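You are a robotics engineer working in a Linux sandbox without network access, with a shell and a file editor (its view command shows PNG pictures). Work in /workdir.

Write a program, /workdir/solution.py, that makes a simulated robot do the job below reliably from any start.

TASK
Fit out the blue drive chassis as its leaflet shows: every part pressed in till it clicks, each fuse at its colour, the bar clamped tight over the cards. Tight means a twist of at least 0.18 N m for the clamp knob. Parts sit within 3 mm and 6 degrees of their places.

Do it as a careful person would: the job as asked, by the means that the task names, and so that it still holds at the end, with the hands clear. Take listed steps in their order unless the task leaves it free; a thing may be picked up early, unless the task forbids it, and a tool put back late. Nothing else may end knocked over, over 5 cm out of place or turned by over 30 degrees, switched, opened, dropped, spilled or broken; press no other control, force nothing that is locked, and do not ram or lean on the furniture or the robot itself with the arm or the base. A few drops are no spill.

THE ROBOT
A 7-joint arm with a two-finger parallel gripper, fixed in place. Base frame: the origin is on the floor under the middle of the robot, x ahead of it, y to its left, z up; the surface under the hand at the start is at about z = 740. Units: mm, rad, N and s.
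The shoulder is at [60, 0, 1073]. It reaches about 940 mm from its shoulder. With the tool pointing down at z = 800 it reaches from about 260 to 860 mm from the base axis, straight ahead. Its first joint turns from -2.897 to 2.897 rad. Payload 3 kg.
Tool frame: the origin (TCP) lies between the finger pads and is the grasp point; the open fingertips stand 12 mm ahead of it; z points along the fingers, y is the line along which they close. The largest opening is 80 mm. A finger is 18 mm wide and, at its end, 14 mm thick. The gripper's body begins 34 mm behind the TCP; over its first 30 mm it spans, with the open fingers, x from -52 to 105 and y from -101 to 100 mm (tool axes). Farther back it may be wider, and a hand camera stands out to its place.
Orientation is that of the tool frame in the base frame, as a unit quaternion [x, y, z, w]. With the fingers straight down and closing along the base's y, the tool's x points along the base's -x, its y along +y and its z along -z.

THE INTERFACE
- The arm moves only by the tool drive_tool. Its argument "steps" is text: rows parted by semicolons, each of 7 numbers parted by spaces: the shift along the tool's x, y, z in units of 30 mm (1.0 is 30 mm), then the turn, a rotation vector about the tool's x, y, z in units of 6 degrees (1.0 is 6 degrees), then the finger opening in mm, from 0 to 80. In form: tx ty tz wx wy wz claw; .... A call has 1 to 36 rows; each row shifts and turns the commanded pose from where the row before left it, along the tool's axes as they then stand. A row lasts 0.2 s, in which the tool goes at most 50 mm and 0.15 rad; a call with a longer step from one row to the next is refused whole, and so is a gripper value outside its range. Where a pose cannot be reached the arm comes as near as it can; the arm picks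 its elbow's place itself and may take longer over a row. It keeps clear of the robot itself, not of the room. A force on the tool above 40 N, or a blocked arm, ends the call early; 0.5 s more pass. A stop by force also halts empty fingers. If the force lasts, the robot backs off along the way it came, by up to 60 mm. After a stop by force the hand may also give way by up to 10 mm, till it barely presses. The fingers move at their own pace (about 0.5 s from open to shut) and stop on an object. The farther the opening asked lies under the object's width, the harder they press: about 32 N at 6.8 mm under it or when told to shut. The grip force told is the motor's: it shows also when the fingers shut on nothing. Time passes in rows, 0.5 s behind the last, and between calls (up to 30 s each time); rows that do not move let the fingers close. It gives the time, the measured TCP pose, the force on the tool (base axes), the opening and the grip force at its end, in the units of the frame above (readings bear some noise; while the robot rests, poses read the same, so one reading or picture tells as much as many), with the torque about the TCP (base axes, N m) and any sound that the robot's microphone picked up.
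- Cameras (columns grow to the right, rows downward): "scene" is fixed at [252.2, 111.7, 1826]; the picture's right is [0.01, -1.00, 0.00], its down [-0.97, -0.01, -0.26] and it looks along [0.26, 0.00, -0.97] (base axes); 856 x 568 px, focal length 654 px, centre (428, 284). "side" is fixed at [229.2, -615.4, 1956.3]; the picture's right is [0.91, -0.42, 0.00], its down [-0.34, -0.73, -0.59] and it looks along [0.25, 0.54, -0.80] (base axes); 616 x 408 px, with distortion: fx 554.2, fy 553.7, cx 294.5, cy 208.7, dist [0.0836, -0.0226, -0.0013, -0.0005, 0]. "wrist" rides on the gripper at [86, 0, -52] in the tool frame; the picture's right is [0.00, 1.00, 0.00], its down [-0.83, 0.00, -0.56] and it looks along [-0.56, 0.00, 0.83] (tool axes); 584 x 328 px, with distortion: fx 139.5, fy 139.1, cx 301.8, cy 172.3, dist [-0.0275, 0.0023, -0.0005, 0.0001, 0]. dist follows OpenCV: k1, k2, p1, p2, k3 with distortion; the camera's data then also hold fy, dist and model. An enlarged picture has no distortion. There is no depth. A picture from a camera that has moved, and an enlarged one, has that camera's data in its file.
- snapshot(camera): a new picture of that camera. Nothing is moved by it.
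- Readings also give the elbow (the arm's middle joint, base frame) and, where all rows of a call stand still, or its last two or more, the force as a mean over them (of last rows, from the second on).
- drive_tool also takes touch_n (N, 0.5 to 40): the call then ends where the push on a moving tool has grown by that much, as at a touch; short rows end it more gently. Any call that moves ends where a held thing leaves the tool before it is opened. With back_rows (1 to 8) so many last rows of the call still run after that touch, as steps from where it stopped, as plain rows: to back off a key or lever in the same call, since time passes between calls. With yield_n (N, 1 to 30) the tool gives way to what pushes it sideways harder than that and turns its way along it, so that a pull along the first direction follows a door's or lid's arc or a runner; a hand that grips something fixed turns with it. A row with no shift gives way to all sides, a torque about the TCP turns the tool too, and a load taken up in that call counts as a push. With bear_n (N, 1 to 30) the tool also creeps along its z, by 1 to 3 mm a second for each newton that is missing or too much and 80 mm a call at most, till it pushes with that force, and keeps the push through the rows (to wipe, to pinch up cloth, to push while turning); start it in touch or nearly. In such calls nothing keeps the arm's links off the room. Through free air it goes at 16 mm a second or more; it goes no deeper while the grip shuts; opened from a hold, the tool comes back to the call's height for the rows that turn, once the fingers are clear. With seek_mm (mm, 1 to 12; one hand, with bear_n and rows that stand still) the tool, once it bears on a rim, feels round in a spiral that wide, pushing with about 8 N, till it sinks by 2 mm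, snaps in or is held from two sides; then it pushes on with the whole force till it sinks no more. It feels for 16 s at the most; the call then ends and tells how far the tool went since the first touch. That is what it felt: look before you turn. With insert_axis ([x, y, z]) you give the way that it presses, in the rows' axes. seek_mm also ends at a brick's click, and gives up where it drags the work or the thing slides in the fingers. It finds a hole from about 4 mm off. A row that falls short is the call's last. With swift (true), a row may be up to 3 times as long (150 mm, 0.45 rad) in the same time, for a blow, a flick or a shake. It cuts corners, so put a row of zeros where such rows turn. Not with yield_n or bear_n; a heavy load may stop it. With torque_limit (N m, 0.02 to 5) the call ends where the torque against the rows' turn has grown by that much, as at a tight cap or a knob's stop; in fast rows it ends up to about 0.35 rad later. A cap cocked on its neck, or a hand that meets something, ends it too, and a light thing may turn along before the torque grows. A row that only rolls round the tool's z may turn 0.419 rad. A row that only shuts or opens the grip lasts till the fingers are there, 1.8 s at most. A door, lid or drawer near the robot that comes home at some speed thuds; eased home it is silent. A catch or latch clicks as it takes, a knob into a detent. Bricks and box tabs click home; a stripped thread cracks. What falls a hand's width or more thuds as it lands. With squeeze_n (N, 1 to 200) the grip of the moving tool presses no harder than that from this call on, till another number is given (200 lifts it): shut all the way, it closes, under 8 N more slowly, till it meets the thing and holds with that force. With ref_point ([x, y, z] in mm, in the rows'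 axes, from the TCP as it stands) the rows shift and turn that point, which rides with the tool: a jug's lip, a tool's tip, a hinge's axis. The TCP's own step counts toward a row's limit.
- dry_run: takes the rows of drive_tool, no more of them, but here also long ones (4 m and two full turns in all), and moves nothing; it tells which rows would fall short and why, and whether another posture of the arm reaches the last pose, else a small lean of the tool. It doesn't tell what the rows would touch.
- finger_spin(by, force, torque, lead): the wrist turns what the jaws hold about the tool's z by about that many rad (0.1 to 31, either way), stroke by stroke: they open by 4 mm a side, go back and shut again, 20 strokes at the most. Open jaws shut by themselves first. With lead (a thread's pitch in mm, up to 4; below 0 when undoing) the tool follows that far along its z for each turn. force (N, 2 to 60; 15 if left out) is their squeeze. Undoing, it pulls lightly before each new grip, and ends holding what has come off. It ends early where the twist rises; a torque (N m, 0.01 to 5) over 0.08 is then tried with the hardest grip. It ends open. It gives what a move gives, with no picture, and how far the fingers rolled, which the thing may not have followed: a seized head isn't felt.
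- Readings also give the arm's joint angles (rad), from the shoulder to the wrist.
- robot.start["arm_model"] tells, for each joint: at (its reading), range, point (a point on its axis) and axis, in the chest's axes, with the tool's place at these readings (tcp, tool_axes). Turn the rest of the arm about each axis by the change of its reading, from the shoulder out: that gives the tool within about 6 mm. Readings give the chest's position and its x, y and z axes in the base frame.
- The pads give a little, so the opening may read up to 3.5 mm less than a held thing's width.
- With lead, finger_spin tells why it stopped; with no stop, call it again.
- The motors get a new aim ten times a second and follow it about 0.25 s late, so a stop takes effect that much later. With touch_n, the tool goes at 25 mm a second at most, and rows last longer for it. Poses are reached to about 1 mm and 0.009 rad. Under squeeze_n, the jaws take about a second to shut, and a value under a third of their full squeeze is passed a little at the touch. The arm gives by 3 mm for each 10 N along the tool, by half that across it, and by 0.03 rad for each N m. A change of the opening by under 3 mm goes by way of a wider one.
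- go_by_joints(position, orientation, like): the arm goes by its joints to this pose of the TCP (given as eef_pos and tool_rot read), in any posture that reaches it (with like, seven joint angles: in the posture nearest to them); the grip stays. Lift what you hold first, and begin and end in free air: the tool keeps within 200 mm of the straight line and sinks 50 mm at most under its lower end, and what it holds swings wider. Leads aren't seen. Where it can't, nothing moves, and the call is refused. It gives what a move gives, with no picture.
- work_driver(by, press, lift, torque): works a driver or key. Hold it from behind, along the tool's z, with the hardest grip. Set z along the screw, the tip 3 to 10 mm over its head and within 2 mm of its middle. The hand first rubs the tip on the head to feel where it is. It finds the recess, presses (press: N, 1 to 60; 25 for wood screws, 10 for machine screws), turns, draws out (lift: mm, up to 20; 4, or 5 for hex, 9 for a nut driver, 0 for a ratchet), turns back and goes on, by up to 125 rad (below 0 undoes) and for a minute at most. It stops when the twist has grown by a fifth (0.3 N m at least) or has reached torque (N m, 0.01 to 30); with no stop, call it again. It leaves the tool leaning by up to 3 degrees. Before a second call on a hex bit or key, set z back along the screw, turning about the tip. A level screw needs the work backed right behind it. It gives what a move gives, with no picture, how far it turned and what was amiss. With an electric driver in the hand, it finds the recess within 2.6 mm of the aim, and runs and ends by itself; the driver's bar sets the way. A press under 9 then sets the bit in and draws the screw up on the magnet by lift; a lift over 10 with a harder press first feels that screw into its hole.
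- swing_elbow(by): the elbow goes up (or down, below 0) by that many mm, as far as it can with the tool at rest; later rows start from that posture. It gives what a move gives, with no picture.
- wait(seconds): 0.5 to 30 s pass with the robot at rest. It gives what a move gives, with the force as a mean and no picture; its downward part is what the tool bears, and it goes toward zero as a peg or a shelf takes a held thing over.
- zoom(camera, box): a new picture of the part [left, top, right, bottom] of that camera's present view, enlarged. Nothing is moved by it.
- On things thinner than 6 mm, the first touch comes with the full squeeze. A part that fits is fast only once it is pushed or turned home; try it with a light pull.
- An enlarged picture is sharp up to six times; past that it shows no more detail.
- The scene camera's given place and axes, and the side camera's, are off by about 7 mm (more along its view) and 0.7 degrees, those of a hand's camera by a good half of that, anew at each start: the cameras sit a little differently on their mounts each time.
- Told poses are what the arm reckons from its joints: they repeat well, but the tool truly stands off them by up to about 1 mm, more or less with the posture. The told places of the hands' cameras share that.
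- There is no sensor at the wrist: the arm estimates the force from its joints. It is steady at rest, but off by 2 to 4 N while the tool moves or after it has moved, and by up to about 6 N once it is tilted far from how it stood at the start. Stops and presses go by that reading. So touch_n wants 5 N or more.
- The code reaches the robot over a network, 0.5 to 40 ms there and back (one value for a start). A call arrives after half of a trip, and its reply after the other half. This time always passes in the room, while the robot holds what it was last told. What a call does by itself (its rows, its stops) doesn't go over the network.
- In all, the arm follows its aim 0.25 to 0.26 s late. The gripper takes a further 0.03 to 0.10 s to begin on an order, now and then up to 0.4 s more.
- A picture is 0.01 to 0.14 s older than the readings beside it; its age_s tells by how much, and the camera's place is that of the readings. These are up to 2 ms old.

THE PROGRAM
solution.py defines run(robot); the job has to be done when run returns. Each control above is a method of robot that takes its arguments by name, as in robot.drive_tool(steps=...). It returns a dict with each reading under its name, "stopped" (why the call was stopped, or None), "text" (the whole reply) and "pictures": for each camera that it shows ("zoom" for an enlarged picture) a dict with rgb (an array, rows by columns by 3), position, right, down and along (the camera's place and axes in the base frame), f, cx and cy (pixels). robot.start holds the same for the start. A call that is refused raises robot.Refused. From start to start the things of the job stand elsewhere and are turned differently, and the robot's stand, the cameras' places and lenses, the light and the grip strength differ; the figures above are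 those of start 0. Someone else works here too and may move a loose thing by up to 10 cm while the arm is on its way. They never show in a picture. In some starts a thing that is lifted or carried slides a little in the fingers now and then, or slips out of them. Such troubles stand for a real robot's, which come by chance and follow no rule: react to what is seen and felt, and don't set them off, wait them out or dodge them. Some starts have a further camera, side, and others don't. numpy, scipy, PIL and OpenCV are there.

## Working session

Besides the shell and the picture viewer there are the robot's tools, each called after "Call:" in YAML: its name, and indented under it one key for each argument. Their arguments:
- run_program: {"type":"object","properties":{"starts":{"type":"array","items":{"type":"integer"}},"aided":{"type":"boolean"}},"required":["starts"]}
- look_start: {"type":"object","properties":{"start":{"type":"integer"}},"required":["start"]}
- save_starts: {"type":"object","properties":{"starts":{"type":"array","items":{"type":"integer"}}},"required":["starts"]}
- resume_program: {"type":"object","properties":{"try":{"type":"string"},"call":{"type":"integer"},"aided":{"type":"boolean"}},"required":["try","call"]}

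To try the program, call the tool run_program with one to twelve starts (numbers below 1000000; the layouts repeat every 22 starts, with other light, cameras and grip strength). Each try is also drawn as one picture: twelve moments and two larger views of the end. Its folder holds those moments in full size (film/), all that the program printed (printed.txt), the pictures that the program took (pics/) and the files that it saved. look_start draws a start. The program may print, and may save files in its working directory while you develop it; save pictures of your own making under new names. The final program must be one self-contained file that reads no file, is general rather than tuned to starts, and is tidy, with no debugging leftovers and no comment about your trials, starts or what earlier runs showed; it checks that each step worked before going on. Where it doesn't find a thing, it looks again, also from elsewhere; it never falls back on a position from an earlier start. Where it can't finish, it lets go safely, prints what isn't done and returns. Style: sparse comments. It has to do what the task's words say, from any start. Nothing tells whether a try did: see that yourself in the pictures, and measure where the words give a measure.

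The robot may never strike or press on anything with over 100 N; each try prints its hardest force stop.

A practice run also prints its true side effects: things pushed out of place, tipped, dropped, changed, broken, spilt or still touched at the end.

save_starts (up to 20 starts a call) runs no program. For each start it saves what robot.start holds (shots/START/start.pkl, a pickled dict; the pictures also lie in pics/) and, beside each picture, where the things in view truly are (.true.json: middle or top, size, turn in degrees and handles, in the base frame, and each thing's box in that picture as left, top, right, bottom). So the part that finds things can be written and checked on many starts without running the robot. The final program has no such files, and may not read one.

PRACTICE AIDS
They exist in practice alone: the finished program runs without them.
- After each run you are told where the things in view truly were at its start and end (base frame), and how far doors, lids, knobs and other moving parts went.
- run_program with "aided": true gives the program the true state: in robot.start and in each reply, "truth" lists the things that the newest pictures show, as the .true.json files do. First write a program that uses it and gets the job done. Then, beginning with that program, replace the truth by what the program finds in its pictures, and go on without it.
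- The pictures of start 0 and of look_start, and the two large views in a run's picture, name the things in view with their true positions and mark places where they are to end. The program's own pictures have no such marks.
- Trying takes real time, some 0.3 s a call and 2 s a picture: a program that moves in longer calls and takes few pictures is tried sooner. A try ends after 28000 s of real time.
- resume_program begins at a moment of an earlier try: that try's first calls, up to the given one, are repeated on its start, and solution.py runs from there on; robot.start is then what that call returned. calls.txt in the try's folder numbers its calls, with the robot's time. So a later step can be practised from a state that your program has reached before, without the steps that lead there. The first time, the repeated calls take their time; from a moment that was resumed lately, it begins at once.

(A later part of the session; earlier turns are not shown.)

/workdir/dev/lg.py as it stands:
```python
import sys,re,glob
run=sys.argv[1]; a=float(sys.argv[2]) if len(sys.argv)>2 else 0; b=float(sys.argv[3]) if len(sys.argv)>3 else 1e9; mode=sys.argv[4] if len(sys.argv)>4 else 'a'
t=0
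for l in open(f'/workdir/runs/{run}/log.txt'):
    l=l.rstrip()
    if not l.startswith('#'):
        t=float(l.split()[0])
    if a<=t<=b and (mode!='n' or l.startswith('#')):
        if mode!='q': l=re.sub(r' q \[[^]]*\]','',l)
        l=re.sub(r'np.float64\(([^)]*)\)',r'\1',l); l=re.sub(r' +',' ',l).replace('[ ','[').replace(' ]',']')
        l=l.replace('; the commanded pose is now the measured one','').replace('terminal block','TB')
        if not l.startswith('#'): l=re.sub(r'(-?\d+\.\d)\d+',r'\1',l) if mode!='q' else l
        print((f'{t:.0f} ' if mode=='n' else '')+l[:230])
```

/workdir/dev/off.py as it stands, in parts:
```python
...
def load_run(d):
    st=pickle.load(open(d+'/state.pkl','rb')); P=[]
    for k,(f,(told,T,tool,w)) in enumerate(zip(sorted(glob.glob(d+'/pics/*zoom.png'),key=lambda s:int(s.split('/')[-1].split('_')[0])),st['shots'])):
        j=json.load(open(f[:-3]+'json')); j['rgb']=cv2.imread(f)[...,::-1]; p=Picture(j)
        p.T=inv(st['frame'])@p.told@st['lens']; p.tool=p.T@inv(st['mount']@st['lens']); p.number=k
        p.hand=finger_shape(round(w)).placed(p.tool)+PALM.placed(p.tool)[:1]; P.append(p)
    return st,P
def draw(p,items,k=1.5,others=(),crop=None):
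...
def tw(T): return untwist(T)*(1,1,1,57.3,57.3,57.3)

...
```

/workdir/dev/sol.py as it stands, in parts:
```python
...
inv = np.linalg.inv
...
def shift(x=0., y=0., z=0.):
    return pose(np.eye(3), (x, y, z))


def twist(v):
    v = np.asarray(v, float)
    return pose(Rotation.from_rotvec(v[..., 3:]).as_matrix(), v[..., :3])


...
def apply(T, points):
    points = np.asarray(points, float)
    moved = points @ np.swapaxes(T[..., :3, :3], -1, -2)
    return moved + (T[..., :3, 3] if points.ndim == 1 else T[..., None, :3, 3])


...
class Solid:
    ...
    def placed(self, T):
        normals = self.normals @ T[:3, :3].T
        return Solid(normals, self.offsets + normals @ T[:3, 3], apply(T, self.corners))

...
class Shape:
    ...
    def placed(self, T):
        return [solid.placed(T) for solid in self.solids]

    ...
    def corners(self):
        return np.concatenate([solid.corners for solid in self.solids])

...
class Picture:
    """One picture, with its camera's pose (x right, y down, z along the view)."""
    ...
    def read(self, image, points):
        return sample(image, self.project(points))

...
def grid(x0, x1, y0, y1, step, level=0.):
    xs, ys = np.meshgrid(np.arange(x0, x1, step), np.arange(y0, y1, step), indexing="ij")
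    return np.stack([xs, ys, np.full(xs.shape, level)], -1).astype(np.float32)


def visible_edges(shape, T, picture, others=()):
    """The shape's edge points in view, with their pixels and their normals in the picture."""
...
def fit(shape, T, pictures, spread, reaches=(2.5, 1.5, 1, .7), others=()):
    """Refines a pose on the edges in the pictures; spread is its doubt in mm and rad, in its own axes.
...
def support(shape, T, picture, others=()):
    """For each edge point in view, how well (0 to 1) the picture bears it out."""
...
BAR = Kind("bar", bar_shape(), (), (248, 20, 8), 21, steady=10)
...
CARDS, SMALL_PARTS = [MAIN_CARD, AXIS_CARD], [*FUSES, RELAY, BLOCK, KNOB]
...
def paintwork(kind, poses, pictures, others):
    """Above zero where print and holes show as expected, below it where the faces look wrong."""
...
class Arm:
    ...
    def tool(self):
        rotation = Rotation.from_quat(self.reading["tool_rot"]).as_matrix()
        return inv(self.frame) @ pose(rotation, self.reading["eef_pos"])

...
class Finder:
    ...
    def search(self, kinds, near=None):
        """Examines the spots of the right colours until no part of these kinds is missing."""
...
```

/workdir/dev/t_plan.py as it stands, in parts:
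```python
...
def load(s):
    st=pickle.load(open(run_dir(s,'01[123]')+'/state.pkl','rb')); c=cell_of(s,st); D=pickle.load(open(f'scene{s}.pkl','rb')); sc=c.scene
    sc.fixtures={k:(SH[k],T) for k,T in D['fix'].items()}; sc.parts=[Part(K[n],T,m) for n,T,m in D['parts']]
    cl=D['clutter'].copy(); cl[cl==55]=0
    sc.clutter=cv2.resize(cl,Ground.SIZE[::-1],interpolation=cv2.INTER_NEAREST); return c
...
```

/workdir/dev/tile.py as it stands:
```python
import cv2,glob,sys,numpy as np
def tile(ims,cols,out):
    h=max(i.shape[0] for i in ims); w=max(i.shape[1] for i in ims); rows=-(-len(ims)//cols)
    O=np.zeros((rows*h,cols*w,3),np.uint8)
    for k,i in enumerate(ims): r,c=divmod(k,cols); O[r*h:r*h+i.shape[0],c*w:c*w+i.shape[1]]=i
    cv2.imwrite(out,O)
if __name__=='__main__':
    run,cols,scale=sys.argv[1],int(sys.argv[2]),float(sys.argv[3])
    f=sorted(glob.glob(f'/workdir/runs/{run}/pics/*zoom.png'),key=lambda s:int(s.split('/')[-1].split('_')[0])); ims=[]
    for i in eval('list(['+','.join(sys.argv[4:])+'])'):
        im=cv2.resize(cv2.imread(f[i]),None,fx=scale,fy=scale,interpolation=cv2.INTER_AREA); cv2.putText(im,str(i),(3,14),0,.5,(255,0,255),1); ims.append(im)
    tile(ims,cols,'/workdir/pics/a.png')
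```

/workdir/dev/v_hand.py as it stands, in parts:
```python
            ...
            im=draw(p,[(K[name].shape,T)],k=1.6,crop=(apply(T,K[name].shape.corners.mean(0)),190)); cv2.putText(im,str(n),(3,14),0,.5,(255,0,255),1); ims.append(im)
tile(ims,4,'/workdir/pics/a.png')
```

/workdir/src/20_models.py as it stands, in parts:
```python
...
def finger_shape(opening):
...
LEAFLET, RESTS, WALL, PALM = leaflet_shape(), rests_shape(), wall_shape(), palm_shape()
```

```bash
cd /workdir; python3 dev/lg.py 015_start6 1400 1500 a | cut -c1-330 | head -20; echo ====; python3 dev/lg.py 015_start10 1130 1300 a | cut -c1-300| tail -8; echo; grep -n "stopped" runs/015_start6/log.txt | grep "limit" | cut -c1-150; grep -n "limit" runs/015_start8/log.txt | cut -c1-150;  python3 dev/lg.py 015_start8 160 720 n | grep -v "chassis \[\|seated" | cut -c1-140 | head -90
```

```text
1422.9 [41.7 -111.7 120.3] tilt [-0.3 0.1] yaw -122.5 err [0.1 -0.5 -1.2] F [-0.8, -0.5, -1.7] w 41.4 0.1 stops so far: 2, the hardest at 46 N fingers rolled: 12.3 strokes: 7
1482.0 [15.4 -114.6 116.0] tilt [-0.4 0.2] yaw 35.4 err [-26.2 -2.8 -4.2] F [1.1, -0.5, -1.2] w 0.0 6.7 stops so far: 2, the hardest at 46 N fingers rolled: 7.6 strokes: 4 stopped: the grip shut on nothing
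1483.1 [15.6 -114.0 141.3] tilt [-0.3 0.3] yaw 35.5 err [0.1 0.5 0.3] F [0.8, 1.0, -3.6] w 0.0 6.5 stops so far: 2, the hardest at 46 N
1485.1 [123.6 -68.3 296.3] tilt [-0.0 0.1] yaw 30.3 err [-0.3 -0.0 0.0] F [-0.2, -1.9, -1.2] w 80.0 0.0 stops so far: 2, the hardest at 46 N
1486.9 [9.1 -130.5 260.1] tilt [-0.1 0.1] yaw 30.3 err [-0.1 -0.0 0.1] F [1.7, 0.3, -2.3] w 80.0 0.1 stops so far: 2, the hardest at 46 N
1489.7 [54.7 -47.6 260.4] tilt [0.0 0.1] yaw -29.8 err [-0.2 0.2 0.4] F [1.1, -0.6, -3.1] w 80.0 0.1 stops so far: 2, the hardest at 46 N
# confirm knob [41.5 -112.2 119.3] 0.83
# found knob [41.42 -112.24 118.93] up [0.01 0. 1.] yaw -10.88 merit 0.83
# plan knob [41.42 -112.24 118.93] cost 0.19 home True tilt 0.5 opening 39.6 [-3.24 2.35 -1.]
1493.0 [38.5 -109.5 154.6] tilt [0.2 -0.3] yaw -46.9 err [0.0 -0.1 0.3] F [1.0, -0.9, -1.4] w 39.9 0.0 stops so far: 2, the hardest at 46 N
# sight 194 knob [0.12 -0.3 -0.1 0.1 0.24 -0.49] 82 0.84
1493.7 [38.6 -109.5 140.4] tilt [0.2 -0.3] yaw -47.4 err [-0.0 0.1 0.2] F [1.1, -0.2, -1.3] w 39.9 0.0 stops so far: 2, the hardest at 46 N
1495.0 [38.4 -109.3 123.9] tilt [0.2 -0.3] yaw -47.4 err [-0.2 0.2 0.1] F [1.5, 0.2, -0.6] w 39.9 0.1 stops so far: 2, the hardest at 46 N
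1496.1 [39.1 -108.6 123.9] tilt [0.2 -0.3] yaw -47.2 err [0.4 0.9 0.1] F [6.8, 1.7, -1.3] w 26.2 43.1 stops so far: 2, the hardest at 46 N
1497.6 [39.1 -108.6 124.3] tilt [0.2 0.0] yaw -47.1 err [0.4 0.9 -15.4] F [17.0, 1.4, -28.1] w 26.2 42.8 stops so far: 2, the hardest at 46 N
# in hand 195 knob [0.29 -0.43 0.51 0.1 -0.24 0.01] merit 0.68 moved 0.76
# deliver 0.0 True [41.5 -112.2 125.3] 0.0 0.2
1498.8 [38.0 -107.4 130.2] tilt [0.5 0.1] yaw -47.1 err [0.6 4.3 -5.6] F [3.7, 0.5, -4.2] w 26.0 42.6 stops so far: 3, the hardest at 46 N stopped in row 2: the force on the tool passed its limit at 40 N (the readings are from aft
# TROUBLE the arm was stopped in row 2: the force on the tool passed its limit at 40 N (the readings are from after the stop)
# deliver 9.01 False [-220. -170. 17.] 0.0 0.2
====
1167.2 [41.6 -110.4 123.7] tilt [-3.0 -0.5] yaw -112.9 err [0.2 0.8 3.1] F [1.8, -0.5, -0.9] w 42.6 0.1 fingers rolled: 16.4 strokes: 6
1228.1 [41.7 -110.6 123.3] tilt [-2.7 -0.3] yaw -112.8 err [0.1 -0.2 -0.4] F [1.5, 1.5, -0.6] w 41.6 0.1 fingers rolled: 15.7 strokes: 6
1272.1 [41.9 -109.7 122.7] tilt [-3.0 -0.5] yaw 79.8 err [0.2 0.9 -0.6] F [1.9, 0.4, -1.7] w 41.2 0.0 fingers rolled: 7.0 strokes: 5 stopped: the twist at the wrist rose to the torque asked for
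1273.3 [41.5 -109.5 147.1] tilt [-3.0 -0.5] yaw 80.0 err [-0.4 0.1 -0.6] F [1.8, 0.2, -1.7] w 41.2 0.1
# seated 176 [-0.12 -0.05 -0.05 0.02 0.02 0.] 82 0.74
# DONE knob 151.73
1277.0 [-169.6 0.5 259.6] tilt [-0.1 -0.1] yaw 0.1 err [0.3 0.5 -0.3] F [1.7, 1.9, -2.3] w 41.2 0.0

391:490.4 [-255.69    8.7    25.22] tilt [-33.81  20.  ] yaw 59.2 err [8.54 2.88 9.75] F [1.6, -0.1, -2.3] w 8.4 43.5 q [0.269, 0.499, 0.084, 2.29, -0
531:648.7 [-65.55  98.91  37.2 ] tilt [  0.03 -15.13] yaw -0.0 err [-1.12  0.11  5.47] F [-0.1, -0.4, -0.3] w 8.4 43.1 q [0.419, 0.628, -0.126, 2.138,
961:1498.8 [  38.05 -107.47  130.25] tilt [0.55 0.1 ] yaw -47.1 err [ 0.66  4.3  -5.68] F [3.7, 0.5, -4.2] w 26.0 42.6 q [0.017, 0.661, -0.077, 1.641,
962:# TROUBLE the arm was stopped in row 2: the force on the tool passed its limit at 40 N (the readings are from after the stop); the commanded pose 
1235:1860.3 [ 40.06 -32.48 143.5 ] tilt [-0.77 -0.69] yaw 0.3 err [ 4.26  3.07 63.14] F [-2.2, -0.6, 3.0] w 11.6 26.0 q [-0.48, 0.74, -0.115, 1.468, 0
1252:1887.4 [ 40.7  -32.27 143.1 ] tilt [-0.47 -0.82] yaw 0.3 err [ 3.05  0.53 63.12] F [-1.2, -0.4, 1.8] w 11.5 26.4 q [-0.476, 0.742, -0.122, 1.47, 
1269:1914.3 [ 40.06 -32.9  141.6 ] tilt [-0.32  0.61] yaw 0.3 err [ 4.34 -0.41 66.02] F [-1.5, -0.8, 3.3] w 11.5 26.4 q [-0.476, 0.756, -0.126, 1.442,
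1286:1941.8 [ 39.71 -31.56 140.81] tilt [-0.66  0.22] yaw 0.2 err [ 2.67  1.27 58.37] F [-2.0, -0.1, 4.2] w 11.5 25.9 q [-0.466, 0.756, -0.136, 1.449,
2230:3200.3 [-66.28  50.09  40.84] tilt [43.64 -7.5 ] yaw -98.1 err [ 0.38 -0.08  2.57] F [-2.2, -0.5, -0.1] w 39.6 0.1 q [-0.572, 0.716, 0.066, 1.885
2798:4047.5 [ 43.05 112.69 141.18] tilt [ 0.34 -1.59] yaw -0.1 err [ 4.77  2.44 25.52] F [0.4, -1.9, 1.9] w 28.3 26.2 q [-0.365, 0.906, -0.037, 1.18, 
165 # examine [-270. -34. 17.86] [('relay', 0.93, 0.09), ('knob', 0.18, 0.01)] [42, 43, 44]
165 # found relay [-278.57 -34.58 22.43] up [0.01 0. 1.] yaw -24.8 merit 0.93
165 # plan main card [-160.75 253.56 80.89] cost 4.42 home True tilt 0.0 opening 16.43 [-0. 0. -3.15]
176 # sight 45 main card [0.2 0.03 0.02 -0.09 -0.37 0.24] 135 0.86
186 # in hand 46 main card [-0.46 0.28 2.2 -0.44 -16.04 0.41] merit 0.4 moved 25.19
186 # deliver 45.21 False [-260. 120. 84.] 0.0 16.07
192 # in hand 47 main card [-0.17 0.11 -0.69 -0.06 0.18 0.07] merit 0.59 moved 0.82
196 # set down -0.15
207 # confirm main card [-259.43 119.88 73.84] -0.77
207 # examine [-259.43 119.88 73.84] [('main card', 0.05, 0.0)] [48, 49, 50]
222 # spots red [[-286, 63, 15], [-304, 66, 12], [-268, 63, 11]]
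222 # examine [-286.43 62.88 14.56] [('main card', 0.8, 0.06)] [48, 49, 50]
222 # found main card [-287.73 63.89 7.01] up [-0. 1. 0.05] yaw -7.05 merit 0.8
222 # plan main card [-287.73 63.89 7.01] cost 51.57 home False tilt 32.85 opening 53.62 [0. 9.79 -10.19]
230 # sight 55 main card [-0.19 -0.03 -0.39 -0.33 -0.13 0.04] 231 0.9
236 # TROUBLE the fingers did not get hold of the main card
242 # confirm main card [-287.73 63.89 7.01] 0.91
242 # found main card [-287.89 63.81 7.07] up [-0. 1. 0.06] yaw -7.16 merit 0.91
242 # plan main card [-287.89 63.81 7.07] cost 52.94 home False tilt 18.24 opening 53.68 [0. 12.18 -6.2]
245 # sight 59 main card [0.03 -0.12 -0.12 -0.01 0.07 0.] 293 0.9
251 # TROUBLE the fingers did not get hold of the main card
256 # confirm main card [-287.89 63.81 7.07] -0.53
256 # examine [-287.89 63.81 7.07] [('main card', 0.84, 0.03)] [60, 62, 61]
269 # examine [-276.58 74.04 6.95] [('main card', 0.8, 0.02)] [60, 63, 64, 62, 61]
269 # found main card [-276.67 74.06 6.87] up [0. 1. 0.06] yaw 38.0 merit 0.8
269 # plan main card [-276.67 74.06 6.87] cost 19.79 home False tilt 41.82 opening 52.0 [0. 8.49 -0.66]
275 # sight 65 main card [-0.32 0.08 -0.63 0.18 0.05 -0.05] 149 0.94
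280 # in hand 66 main card [-3.39 0.2 -0.58 -0.22 1.16 -0.03] merit 0.6 moved 3.41
280 # deliver 13.29 False [-159.39 255.56 90.] 0.0 46.33
287 # in hand 67 main card [0.17 0.15 0.04 -0.11 0.2 0.02] merit 0.49 moved 0.5
294 # set down 1.95
305 # confirm main card [-159.42 255.2 81.94] 0.71
305 # found main card [-159.66 253.67 80.95] up [-0. -0.03 1.] yaw 145.94 merit 0.71
305 # plan main card [-159.66 253.67 80.95] cost 4.63 home True tilt 1.5 opening 52.0 [-0. -0. -2.15]
312 # sight 71 main card [0.39 1.5 0.37 -1.16 -0.31 -0.27] 218 0.86
317 # in hand 72 main card [-2.63 0.21 0.75 -0.47 -0.16 -0.09] merit 0.68 moved 3.19
317 # deliver 1.57 True [41.5 64. 99.] 0.0 0.48
324 # in hand 73 main card [1.66 0.26 -0.92 -0.45 -0.49 -0.18] merit 0.69 moved 2.11
332 # pushed to 3.7 False
344 # sought to 0.38 True
347 # DONE main card 56.0
347 # plan axis card [-127.42 302.79 80.71] cost 2.58 home True tilt 0.0 opening 17.67 [-0. 0. -3.15]
361 # sight 75 axis card [0.17 -0.32 0.06 -0.03 -0.56 0.07] 156 0.82
370 # in hand 76 axis card [-3.23 0.37 2.58 -0.58 -8.58 0.43] merit 0.61 moved 16.89
370 # deliver 0.71 True [41.5 32. 99.] 0.0 8.38
375 # in hand 77 axis card [0.15 0.09 0.64 0.26 9.38 0.03] merit 0.59 moved 14.63
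375 # deliver 0.02 True [41.5 32. 99.] 0.0 1.1
378 # in hand 78 axis card [0.07 0.08 -0.07 0.09 0.23 0.02] merit 0.69 moved 0.45
386 # pushed to 2.84 False
394 # sought to -0.88 True
396 # DONE axis card 65.4
396 # plan axis card [-144.24 277.9 80.79] cost 0.58 home True tilt 0.0 opening 24.67 [-0. 0. -3.15]
407 # sight 80 axis card [0.2 -0.32 0.04 0.12 -0.4 0.14] 159 0.82
413 # in hand 81 axis card [-4.92 0.28 5.57 -0.18 -16.37 0.21] merit 0.46 moved 31.05
413 # deliver 3.1 True [41.5 0. 99.] 0.0 16.19
418 # in hand 82 axis card [-0.06 0.05 0.07 0.02 0.76 0.01] merit 0.47 moved 1.2
424 # pushed to 20.21 False
442 # sought to 11.49 False
443 # deliver 2.72 True [41.5 0. 99.] 0.0 15.43
443 # TROUBLE no free way to a place
443 # deliver 9.28 False [-142.6 280.41 90.] 0.0 15.43
452 # confirm axis card [-144.24 277.9 80.79] -0.79
452 # examine [-144.24 277.9 80.79] [('axis card', -0.73, 0.09)] [83, 84, 85]
464 # spots blue [[3, 152, 25], [-60, 152, 22], [-78, 152, 21], [-15, 152, 25], [-42, 152, 22], [-96, 152, 23]]
474 # examine [2.76 151.9 25.35] [('axis card', 0.19, 0.06)] [90, 92, 91]
484 # examine [-60.24 151.9 22.45] [('axis card', -0.04, 0.0)] [93, 95, 94]
484 # examine [-78.24 151.9 20.63] [('axis card', -0.08, 0.01)] [93, 94, 95]
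484 # examine [-15.24 151.9 24.73] [('axis card', -0.11, 0.08)] [90, 92, 91]
484 # examine [-42.24 151.9 22.4] [('axis card', 0.09, 0.01)] [90, 91, 93]
493 # examine [-96.24 151.9 22.84] [('axis card', -0.27, 0.01)] [96, 94, 95]
519 # spots blue [[57, -157, 23], [36, -439, 23], [75, -157, 22], [60, 155, 17], [66, -442, 22], [39, -457, 21]]
530 # examine [57. -157. 22.69] [('axis card', 0.12, 0.03)] [108, 110, 109]
538 # examine [36. -439. 23.04] [('axis card', 0.15, 0.01)] [111, 113, 112]
538 # examine [75. -157. 22.23] [('axis card', -0.1, 0.01)] [108, 110, 109]
547 # examine [60. 155. 16.96] [('axis card', -0.01, 0.01)] [90, 114, 91]
547 # examine [66. -442. 21.6] [('axis card', 0.14, 0.0)] [111, 112, 113]
547 # examine [39. -457. 21.22] [('axis card', 0.03, 0.02)] [111, 112, 113]
547 # plan axis card [-194.83 203.35 80.91] cost 3.14 home True tilt 2.64 opening 16.8 [-2. 0. -1.15]
560 # sight 115 axis card [0.09 0.13 -0.01 0.12 -0.11 0.28] 164 0.85
568 # in hand 116 axis card [-2.81 0.37 0.3 -0.35 0.7 0.4] merit 0.56 moved 2.92
568 # deliver 0.01 True [41.5 0. 99.] 0.0 0.84
572 # in hand 117 axis card [1.89 0.23 2.2 -0.01 -0.5 0.12] merit 0.66 moved 3.07
572 # deliver 0.01 True [41.5 0. 99.] 0.0 0.45
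574 # in hand 118 axis card [0.08 0.11 -0.06 0.02 0.02 -0.02] merit 0.77 moved 0.15
584 # pushed to 32.59 False
601 # sought to 28.85 False
603 # deliver 0.01 True [41.5 0. 99.] 0.0 0.44
605 # in hand 119 axis card [-2.38 -0.04 -0.03 -0.31 1. 0.04] merit 0.63 moved 2.4
615 # pushed to 29.88 False
632 # sought to 28.73 False
```

```bash
cd /workdir/dev; cat > mk_hand.py <<'E'
from off import *
import re,sys
K={k.name:k for k in SMALL_PARTS+CARDS+[BAR]}
data=[]
for run in ['014_start0','015_start2','015_start6','015_start8','015_start10']:
    d='/workdir/runs/'+run; st,P=load_run(d); T={m:T for m,name,T in st['inhand']}
    first=True
    for l in open(d+'/log.txt'):
        if l.startswith('# plan'): first=True; k=0; plan=l.strip()
        if l.startswith('# pushed') or l.startswith('# set down') or l.startswith('# TROUBLE'): k=99
        m=re.match(r'# in hand (\d+) (.*?) \[(.*?)\] merit (\S+)',l)
        if m:
            n=int(m[1]); p=P[n]; dl=np.array(m[3].split(),float)/(1,1,1,57,57,57)
            if first: grasp=inv(T[n])@p.tool@twist(dl); first=False
            if k<3: data.append(dict(run=run,n=n,kind=m[2],grasp=grasp,rgb=p.rgb,f=p.f,centre=p.centre,T=p.T,tool=p.tool,width=st['shots'][n][3],k=k))
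            k+=1
pickle.dump(data,open('hand.pkl','wb')); print(len(data))
E
python3 mk_hand.py
cat > hand_data.py <<'E'
from off import *
K={k.name:k for k in SMALL_PARTS+CARDS+[BAR]}
def pic(e):
    p=Picture(dict(rgb=e['rgb'],f=e['f'],cx=e['centre'][0]+.5,cy=e['centre'][1]+.5,right=X,down=Y,along=Z,position=(0,0,0)))
    p.T=e['T']; p.tool=e['tool']; p.hand=finger_shape(round(e['width'])).placed(p.tool)+PALM.placed(p.tool)[:1]; p.number=e['n']
    return p
D=pickle.load(open('/workdir/dev/hand.pkl','rb'))
E
cat > t_hand.py <<'E'
from hand_data import *
from multiprocessing import Pool
def one(e):
    p=pic(e); kind=K[e['kind']]; grasp=e['grasp']; T0=p.tool@inv(grasp)
    closing=abs(grasp[:3,1]); down=T0[2,:3]**2
    spread=np.r_[.35+.6*closing+1.0*down*(1-closing), .008+.03*closing]
    best=None
    for y in (-1.2,0,1.2):
        T=fit(kind.shape,p.tool@shift(y=y)@inv(grasp),[p],spread,(2,1.2,.8,.6))[0]
        marks=support(kind.shape,T,p); across=abs(visible_edges(kind.shape,T,p)[2][:,1])>.7
        r=(marks.mean(),marks[across].mean(),across.sum(),paintwork(kind,[T],[p],()),tw(inv(p.tool)@T@grasp))
        if best is None or r[0]>best[0]: best=r
    return best
if __name__=='__main__':
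    R=Pool(2).map(one,D); pickle.dump(R,open('hand_r.pkl','wb'))
    for run in dict.fromkeys(e['run'] for e in D):
        for name in K:
            rs=[r for e,r in zip(D,R) if e['run']==run and e['kind']==name]
            if rs:
                d=np.array([r[4] for r in rs])
                print(run[-7:],name[:8],len(rs),'all %.2f/%.2f cross %.2f/%.2f n%d paint %.2f/%.2f'%(np.median([r[0] for r in rs]),min(r[0] for r in rs),np.median([r[1] for r in rs]),min(r[1] for r in rs),np.median([r[2] for r in rs]),np.median([r[3] for r in rs]),min(r[3] for r in rs)),np.median(d,0).round(1),d.std(0).round(1))
E
OMP_NUM_THREADS=1 python3 t_hand.py | sed 's/  */ /g'
```

```text
309
_start0 yellow f 2 all 0.67/0.63 cross 0.69/0.68 n15 paint 0.07/0.05 [ 0. -0.2 0.4 0. 0.1 -0. ] [0. 0.3 0. 0. 0.4 0. ]
_start0 green fu 4 all 0.77/0.68 cross 0.74/0.50 n40 paint -0.02/-0.14 [ 0.2 -0.3 0.3 0.1 -0.3 -0. ] [0.2 0.1 0.5 0.1 0.8 0.1]
_start0 orange f 2 all 0.72/0.71 cross 0.61/0.53 n15 paint 0.12/0.10 [ 0.1 -0.3 0.7 -0. -0.1 -0. ] [0. 0. 0.1 0.1 0.3 0. ]
_start0 relay 9 all 0.85/0.45 cross 0.87/0.29 n54 paint -0.01/-0.19 [ 0. -0.3 -0.1 -0. 0.1 -0. ] [0.3 0.1 0.5 0.1 1.1 0.1]
_start0 terminal 7 all 0.86/0.72 cross 0.83/0.75 n44 paint 0.13/0.05 [ 0. -0.2 0.2 0. 0.5 -0. ] [0.1 0.1 0.1 0.1 0.5 0.1]
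_start0 main car 2 all 0.68/0.67 cross 0.74/0.70 n22 paint -0.19/-0.24 [-0. -0.2 0.2 -0.3 -0.5 0.2] [0. 0. 0. 0. 0. 0.1]
_start0 axis car 8 all 0.82/0.58 cross 0.80/0.61 n108 paint -0.12/-0.41 [ 0. -0.2 0.4 -0. -0.1 0. ] [0.1 0.1 0.2 0.2 0.6 0.1]
_start2 yellow f 12 all 0.86/0.56 cross 0.81/0.37 n12 paint -0.12/-0.51 [-0.1 1.2 -0.3 0.1 0.5 -0. ] [0.2 0.1 0.3 0.1 0.6 0.1]
_start2 green fu 13 all 0.82/0.61 cross 0.86/0.06 n15 paint -0.16/-0.56 [-0.1 1.1 0.1 -0. -0.3 -0. ] [0.2 0.1 0.2 0.1 0.6 0.1]
_start2 orange f 2 all 0.94/0.92 cross 0.92/0.84 n15 paint 0.04/-0.05 [-0.1 1.2 -0.7 -0.1 -1. -0. ] [0. 0. 0.1 0.1 0.7 0. ]
_start2 relay 4 all 0.88/0.78 cross 0.91/0.73 n44 paint -0.09/-0.24 [-0.1 1.1 -0.8 -0. 0.2 0. ] [0.1 0.1 0.1 0.1 2.2 0.1]
_start2 terminal 10 all 0.81/0.38 cross 0.82/0.04 n44 paint 0.08/-0.24 [ 0. 1.1 -0.2 0. 0.1 -0. ] [0.1 0.2 0.4 0.1 0.6 0.1]
_start2 main car 2 all 0.82/0.81 cross 0.81/0.80 n154 paint -0.06/-0.07 [ 0.2 1.3 -0.1 -0.4 -0.4 0.2] [0. 0.2 0.2 0.1 0.2 0. ]
_start2 axis car 22 all 0.78/0.15 cross 0.80/0.15 n28 paint -0.07/-0.34 [ 0. 1.1 -0.1 -0.1 0. 0.1] [0.2 0.7 0.3 0.3 0.7 0.3]
_start2 bar 2 all 0.85/0.81 cross nan/nan n0 paint -0.00/-0.00 [-0. 1.1 -0.1 0. 0.3 0. ] [0. 0. 0. 0. 0.1 0. ]
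_start6 yellow f 2 all 0.71/0.65 cross 0.68/0.66 n15 paint 0.02/0.01 [ 0. -0.5 0.1 -0. 0. -0. ] [0. 0.2 0. 0. 0.1 0. ]
_start6 green fu 18 all 0.83/0.23 cross 0.78/0.17 n15 paint -0.10/-0.38 [-0.1 -0.6 -0.2 0. 0.2 0. ] [0.2 0.5 0.3 0.1 0.6 0. ]
_start6 orange f 4 all 0.84/0.73 cross 0.78/0.63 n41 paint 0.08/0.02 [ 0.1 -0.6 -0. -0. 0.2 0. ] [0.3 0.2 0.2 0. 0.3 0.1]
_start6 relay 6 all 0.89/0.57 cross 0.93/0.56 n54 paint 0.03/-0.02 [ 0.1 -0.7 -0.2 0.1 1.4 -0. ] [0.2 0.1 0.3 0.1 0.9 0. ]
_start6 terminal 8 all 0.84/0.76 cross 0.80/0.72 n46 paint 0.17/0.09 [ 0.1 -0.6 0.2 0. 0. -0. ] [0.1 0.1 0.4 0. 0.4 0. ]
_start6 knob 7 all 0.77/0.70 cross 0.76/0.71 n72 paint -0.04/-0.25 [ 0.3 -0.6 0.3 -0.1 0. 0. ] [0.3 0.1 0.3 0.2 0.2 0. ]
_start6 main car 2 all 0.78/0.73 cross 0.77/0.70 n22 paint -0.12/-0.14 [-0. -0.7 0.1 -0.4 -0.5 0.2] [0. 0.1 0. 0.1 0. 0. ]
_start6 axis car 10 all 0.68/0.54 cross 0.63/0.32 n28 paint -0.16/-0.32 [-0. -0.6 0.3 -0.2 -0.4 0. ] [0. 0.1 0.4 0.3 0.5 0.1]
_start6 bar 2 all 0.78/0.69 cross nan/nan n0 paint -0.19/-0.36 [-0. -0.6 -0.7 0. 0.1 -0. ] [0. 0. 0.5 0. 0.2 0. ]
_start8 yellow f 16 all 0.84/0.55 cross 0.79/0.07 n52 paint -0.05/-0.24 [ 0. 1. 0. -0. -0.3 0.1] [0.3 0.1 0.3 0.1 0.5 0.1]
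_start8 green fu 19 all 0.84/0.41 cross 0.81/0.20 n64 paint -0.10/-0.23 [ 0.1 1. 0.1 -0. -0.3 0. ] [0.3 0.1 0.4 0.1 0.6 0.1]
_start8 orange f 15 all 0.84/0.41 cross 0.81/0.15 n52 paint -0.05/-0.22 [-0. 1. 0. -0.1 -0.6 0. ] [0.2 0.1 0.3 0.1 0.3 0.1]
_start8 relay 4 all 0.82/0.81 cross 0.85/0.77 n54 paint -0.02/-0.17 [-0. 1. -0.3 0. -0. -0. ] [0.2 0.1 0.3 0.1 0.4 0.1]
_start8 terminal 10 all 0.87/0.58 cross 0.82/0.43 n44 paint 0.03/-0.07 [ 0. 1. 0. 0. 0.1 -0. ] [0.1 0.1 0.3 0.1 0.3 0.1]
_start8 knob 5 all 0.84/0.66 cross 0.85/0.63 n71 paint 0.01/-0.01 [-0.3 1.1 -0.7 0.1 0.8 -0. ] [0.2 0.1 0.8 0.1 0.3 0. ]
_start8 main car 6 all 0.73/0.41 cross 0.63/0.13 n147 paint -0.04/-0.25 [-0.2 1. -0.6 -0.4 -0.6 0. ] [0.2 0.1 0.6 0.4 0.4 0.2]
_start8 axis car 31 all 0.78/0.69 cross 0.71/0.49 n28 paint -0.07/-0.67 [-0. 1. -0.4 -0.2 -0.3 0.1] [0.1 0.1 0.7 0.4 0.7 0.2]
_start8 bar 2 all 0.92/0.90 cross nan/nan n0 paint -0.02/-0.03 [-0. 1. -0.4 0. 0.1 -0.2] [0. 0.1 0.1 0. 0.1 0. ]
start10 yellow f 4 all 0.76/0.53 cross 0.48/0.06 n15 paint -0.06/-0.19 [ 0. -0.9 -0.4 0.1 0.1 -0.1] [0. 0.1 0.1 0.1 0.3 0. ]
start10 green fu 2 all 0.82/0.82 cross 0.88/0.81 n15 paint 0.08/0.01 [ 0. -0.9 -0.3 0.1 -0.8 -0.1] [0. 0.1 0.2 0. 0.8 0.1]
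start10 orange f 5 all 0.90/0.82 cross 0.92/0.72 n15 paint 0.09/-0.04 [ 0. -0.9 -0. -0.1 0.3 0.1] [0.1 0.2 0.3 0. 0.5 0. ]
start10 relay 4 all 0.80/0.76 cross 0.84/0.75 n54 paint -0.00/-0.12 [-0.1 -0.9 0. -0. -1.5 -0. ] [0.1 0.1 0.3 0.1 1. 0. ]
start10 terminal 8 all 0.80/0.72 cross 0.82/0.78 n44 paint 0.13/0.12 [ 0. -0.9 -0.5 -0.1 -0.4 0. ] [0.1 0.1 0.2 0.1 0.7 0. ]
start10 knob 6 all 0.87/0.81 cross 0.92/0.84 n73 paint -0.05/-0.57 [-0.5 -0.9 -0.6 0. 0.1 -0. ] [0.2 0.1 0.2 0.2 1. 0. ]
start10 main car 2 all 0.66/0.62 cross 0.63/0.61 n22 paint -0.14/-0.18 [ 0. -0.9 0.3 0.2 -0.6 0.1] [0. 0.1 0. 0.2 0.1 0.1]
start10 axis car 8 all 0.67/0.56 cross 0.67/0.58 n28 paint -0.15/-0.35 [-0. -0.9 -0.1 -0.4 -0.2 0.2] [0. 0.1 0.1 0.2 0.1 0.2]
start10 bar 2 all 0.77/0.71 cross 0.76/0.64 n18 paint -0.19/-0.36 [-0. -1.1 -0.1 0. -0.1 -0. ] [0. 0. 0.5 0. 0.2 0. ]/workdir/dev/t_hand.py:11: RuntimeWarning: Mean of empty slice.
  r=(marks.mean(),marks[across].mean(),across.sum(),paintwork(kind,[T],[p],()),tw(inv(p.tool)@T@grasp))
numpy/_core/_methods.py:144: RuntimeWarning: invalid value encountered in scalar divide
  ret = ret.dtype.type(ret / rcount)
/workdir/dev/t_hand.py:11: RuntimeWarning: Mean of empty slice.
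  r=(marks.mean(),marks[across].mean(),across.sum(),paintwork(kind,[T],[p],()),tw(inv(p.tool)@T@grasp))
numpy/_core/_methods.py:144: RuntimeWarning: invalid value encountered in scalar divide
  ret = ret.dtype.type(ret / rcount)
```

```bash
cd /workdir/dev; cat > t_sym.py <<'E'
from hand_data import *
def side_error(picture,width):
    face = grid(width / 2 + 3, width / 2 + 17, -6, 9, .25, 9)[..., (2, 0, 1)]
    def mismatch(aside):
        left, right = (np.diff(picture.read(picture.smooth, apply(picture.tool @ shift(y=aside), face * (1, way, 1))), axis=0) for way in (1, -1))
        return -(left * right).sum()
    return min(np.arange(-3, 3, .05), key=mismatch)
for run in dict.fromkeys(e['run'] for e in D):
    v=np.array([(side_error(pic(e),e['width']),e['width']) for e in [e for e in D if e['run']==run and e['width']<30][::4]])
    print(run,v[:,0].round(2))
R=pickle.load(open('hand_r.pkl','rb')); ims=[]
bad=[(e,r) for e,r in zip(D,R) if r[1]<.45 or abs(r[4][2])>1.8 or abs(r[4][4])>3]
for e,r in bad:
    print(e['run'][-7:],e['n'],e['kind'],e['k'],round(r[0],2),round(r[1],2),r[4].round(1))
    p=pic(e); kind=K[e['kind']]; T=p.tool@shift(y=r[4][1])@inv(e['grasp'])
    im=draw(p,[(kind.shape,T)],k=1.1,crop=(apply(T,kind.shape.corners.mean(0)),110)); cv2.putText(im,e['run'][-2:]+':'+str(e['n']),(3,14),0,.5,(255,0,255),1); ims.append(im)
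tile(ims,7,'/workdir/pics/a.png')
E
python3 t_sym.py 2>&1 | sed 's/  */ /g'
```

```text
014_start0 [-0.2 -0.15 -0.2 -0.15 -0.15 -0.2 -0.2 -0.2 ]
015_start2 [1.05 1.05 1.1 1.1 1.1 1.1 1.15 1.1 1.05 1.1 1.1 1.1 1.1 1.1 ]
015_start6 [-0.55 -0.6 -0.6 -0.65 -0.6 -0.6 -0.6 -0.65 -0.65 -0.7 -0.65 -0.6 -0.65 -0.6 ]
015_start8 [1. 1. 1. 1. 0.95 1. 1. 1. 1. 1. 1.05 1.05 1.05 1.05 1.05 1.05 1.05 1.05 1.05 1.05 1.05 1. 1. 1.05 1.05 1.05]
015_start10 [-0.9 -0.95 -0.95 -1. -0.95 -0.95 -1. -1. -0.95 -1.05 -1. ]
_start0 103 relay 1 0.45 0.29 [-0. -0.4 -0.2 0. 0.4 -0. ]
_start0 104 relay 2 0.49 0.34 [ 0. -0.4 -0.1 0.1 0.1 -0. ]
_start2 101 axis card 0 0.22 0.22 [-0.3 -1.1 0.6 0. -0.6 0. ]
_start2 102 axis card 1 0.24 0.26 [-0.1 -0.9 -0.1 -0.1 0.2 0.1]
_start2 103 axis card 2 0.15 0.15 [ 0. -0.9 0.3 0. -0.6 -0. ]
_start2 193 yellow fuse 1 0.83 0.37 [-0. 1.2 -0.5 0.1 0.8 -0.1]
_start2 220 green fuse 0 0.69 0.09 [ 0. 1. 0.1 0. -0.3 -0.1]
_start2 221 green fuse 1 0.61 0.06 [-0.1 1.2 0. 0. 0. -0.1]
_start2 222 green fuse 2 0.64 0.13 [-0.2 1.1 -0.1 0. 0.2 -0.1]
_start2 259 terminal block 0 0.39 0.04 [-0.2 1.2 -0.2 0. 0. -0. ]
_start2 260 terminal block 1 0.38 0.05 [-0.2 1.1 -0.2 0. 0.1 -0. ]
_start6 49 axis card 1 0.67 0.39 [-0. -0.7 -0.5 0. 0.8 0.1]
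_start6 50 axis card 2 0.68 0.32 [ 0.1 -0.6 0.9 -0.1 0.4 -0.1]
_start6 63 axis card 2 0.7 0.37 [-0. -0.6 0.7 -0.1 -0.5 -0.1]
_start6 70 green fuse 0 0.28 0.22 [-0.1 1.2 0. 0. 0.5 -0. ]
_start6 71 green fuse 1 0.23 0.17 [-0.1 -1.1 0.1 0. 0.4 -0. ]
_start8 66 main card 0 0.41 0.13 [-0.1 0.9 0.2 0.3 -0.2 -0.3]
_start8 67 main card 1 0.45 0.29 [ 0.4 0.9 0.6 0.1 0.1 -0. ]
_start8 333 yellow fuse 1 0.55 0.07 [-0. 0.9 0. -0. -0.4 0.1]
_start8 407 green fuse 1 0.41 0.2 [ 0.6 1.1 0.6 -0. -0.3 0. ]
_start8 451 orange fuse 0 0.41 0.15 [-0.1 1.1 0.5 -0. -0.6 0. ]
_start8 518 terminal block 2 0.58 0.43 [ 0. 1. 0.1 0. -0.3 -0.1]
start10 75 yellow fuse 0 0.53 0.06 [-0. -0.7 -0.3 -0. -0.5 -0.1]
start10 76 yellow fuse 1 0.65 0.08 [ 0. -1. -0.4 0.1 -0.1 -0.1]
```

View /workdir/pics/a.png

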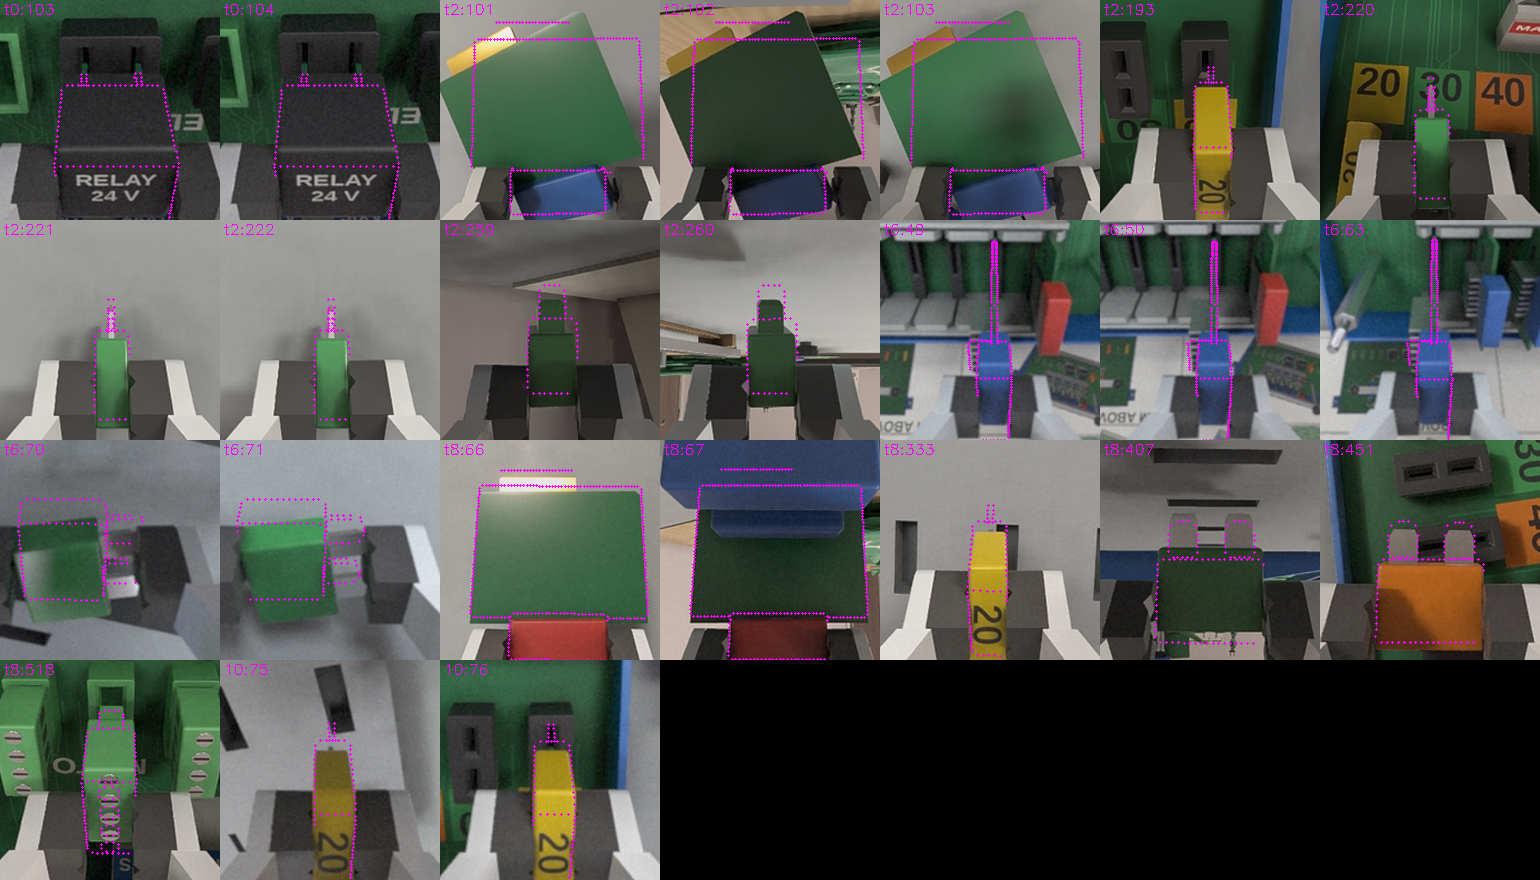

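```bash
cd /workdir; python3 dev/lg.py 015_start6 300 445 n | grep -v "chassis \[\|seated\|spots\|examine\|confirm" | cut -c1-135 | tail -42; python3 - <<'E'
import re,glob,collections
for run in ['014_start0','015_start2','015_start6','015_start8','015_start10']:
    W=collections.defaultdict(list); last=None
    L=open(f'runs/{run}/log.txt').read().split('\n')
    for i,l in enumerate(L):
        m=re.match(r'# in hand \d+ (.*?) \[',l)
        if m and not L[i-1].startswith('#'):
            w=re.search(r' w (\S+) (\S+)',L[i-1]); W[m[1].split()[-1]].append(round(float(w[1]),1)); f=w[2]
    print(run,f,{k:sorted(set(v)) for k,v in W.items()})
E
```

```text
302 # pushed to 1.6 True
305 # DONE axis card 64.48
305 # plan yellow fuse [-90.18 -271.48 27.93] cost 0.22 home True tilt 0.89 opening 20.9 [-0. 0. -5.75]
314 # sight 65 yellow fuse [-0.27 0.89 -0.05 -0.01 0.09 0.31] 77 0.9
319 # in hand 66 yellow fuse [-0.15 -0.17 0.14 0.09 0.08 -0.11] merit 0.49 moved 0.29
319 # deliver 0.0 True [-56.5 125. 45.4] 0.0 0.11
326 # in hand 67 yellow fuse [2.19 -0.16 -0.31 0.09 -0.02 -0.1] merit 0.59 moved 2.23
334 # pushed to 0.41 False
336 # sought to -0.85 True
338 # DONE yellow fuse 67.39
338 # plan green fuse [-23.03 -390.16 4.39] cost 45.46 home False tilt 5.12 opening 45.06 [-1.12 10.14 -15.75]
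346 # sight 69 green fuse [0.95 -0.07 0.01 -0.16 0.12 -0.12] 144 0.81
350 # in hand 70 green fuse [-7.88 0.03 -1.71 0.03 45.14 0.01] merit 0.29 moved 14.96
350 # deliver 38.58 False [-250.69 -5.38 14.4] 90.0 49.85
356 # in hand 71 green fuse [0.29 0.01 -1.54 0. 1.21 -0.] merit 0.38 moved 1.82
360 # set down 0.66
370 # found green fuse [-260.03 4.4 4.44] up [0. 1. 0.03] yaw 66.39 merit 0.81
370 # plan green fuse [-260.03 4.4 4.44] cost 26.06 home False tilt 23.46 opening 40.8 [0. 11.66 -9.73]
378 # sight 75 green fuse [0.59 0.01 -0.8 0.59 -0.12 -0.04] 100 0.97
383 # in hand 76 green fuse [0.69 -0.04 0.3 -0.05 -0.99 0.04] merit 0.7 moved 0.84
383 # deliver 33.17 False [-250.74 5.35 6.67] 84.0 18.12
387 # in hand 77 green fuse [-0.15 -0.02 0.26 0.02 -0.18 -0.01] merit 0.67 moved 0.37
388 # set down -0.04
406 # found green fuse [-260.68 -0.69 4.6] up [-0.01 1. 0.02] yaw 119.95 merit 0.82
406 # plan green fuse [-260.68 -0.69 4.6] cost 23.24 home False tilt 44.11 opening 40.8 [0. 11.31 -7.92]
409 # sight 81 green fuse [0.18 -0.03 0.2 0.04 -0.12 0.02] 98 0.93
414 # in hand 82 green fuse [1.62 -0.02 -0.35 0.01 -7.21 0.] merit 0.6 moved 2.79
414 # deliver 11.15 False [-13.97 -254.71 39.02] 9.05 28.68
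420 # in hand 83 green fuse [-1.78 -0.05 1.03 0.03 0.93 -0.02] merit 0.64 moved 2.17
425 # set down 9.15
434 # found green fuse [-11.32 -249.8 21.39] up [-0.01 1. -0.] yaw 172.89 merit 0.76
434 # plan green fuse [-11.32 -249.8 21.39] cost 24.62 home False tilt 35.11 opening 40.8 [0. 11.8 -4.93]
440 # sight 87 green fuse [0.01 0.03 0.21 -0.06 -0.13 0.07] 124 0.91
444 # in hand 88 green fuse [-0.1 -0.07 -0.18 0.02 -0.31 -0.04] merit 0.6 moved 0.32
444 # deliver 14.46 False [-16.53 -291.15 39.08] 13.05 41.47
014_start0 32.2 {'card': [11.3, 39.4], 'fuse': [8.4, 28.1], 'relay': [27.0, 27.3, 27.5], 'block': [11.9, 12.2]}
015_start2 21.3 {'card': [11.2, 11.5, 39.6, 43.9], 'fuse': [8.3, 8.6, 28.4], 'relay': [27.4], 'block': [11.9, 12.2, 12.6], 'bar': [19.8]}
015_start6 42.8 {'card': [10.9, 11.1, 11.3], 'fuse': [8.2, 8.4, 27.9, 31.1], 'relay': [27.3], 'block': [12.0, 12.4, 30.2], 'bar': [19.3], 'knob': [26.2, 27.1, 27.5, 27.7, 27.9]}
015_start8 25.8 {'card': [11.2, 11.3, 11.5, 11.6, 39.2, 39.3], 'fuse': [8.4, 8.5, 27.9, 28.1, 28.3], 'relay': [27.4], 'block': [11.9, 12.0, 12.5, 12.6], 'bar': [19.6], 'knob': [27.6, 27.9, 28.0, 28.1, 28.3]}
015_start10 28.2 {'card': [11.2, 11.6], 'fuse': [8.2, 8.6, 28.1], 'relay': [27.4], 'block': [11.9, 12.2], 'bar': [19.5], 'knob': [26.7, 27.7, 28.1]}
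```

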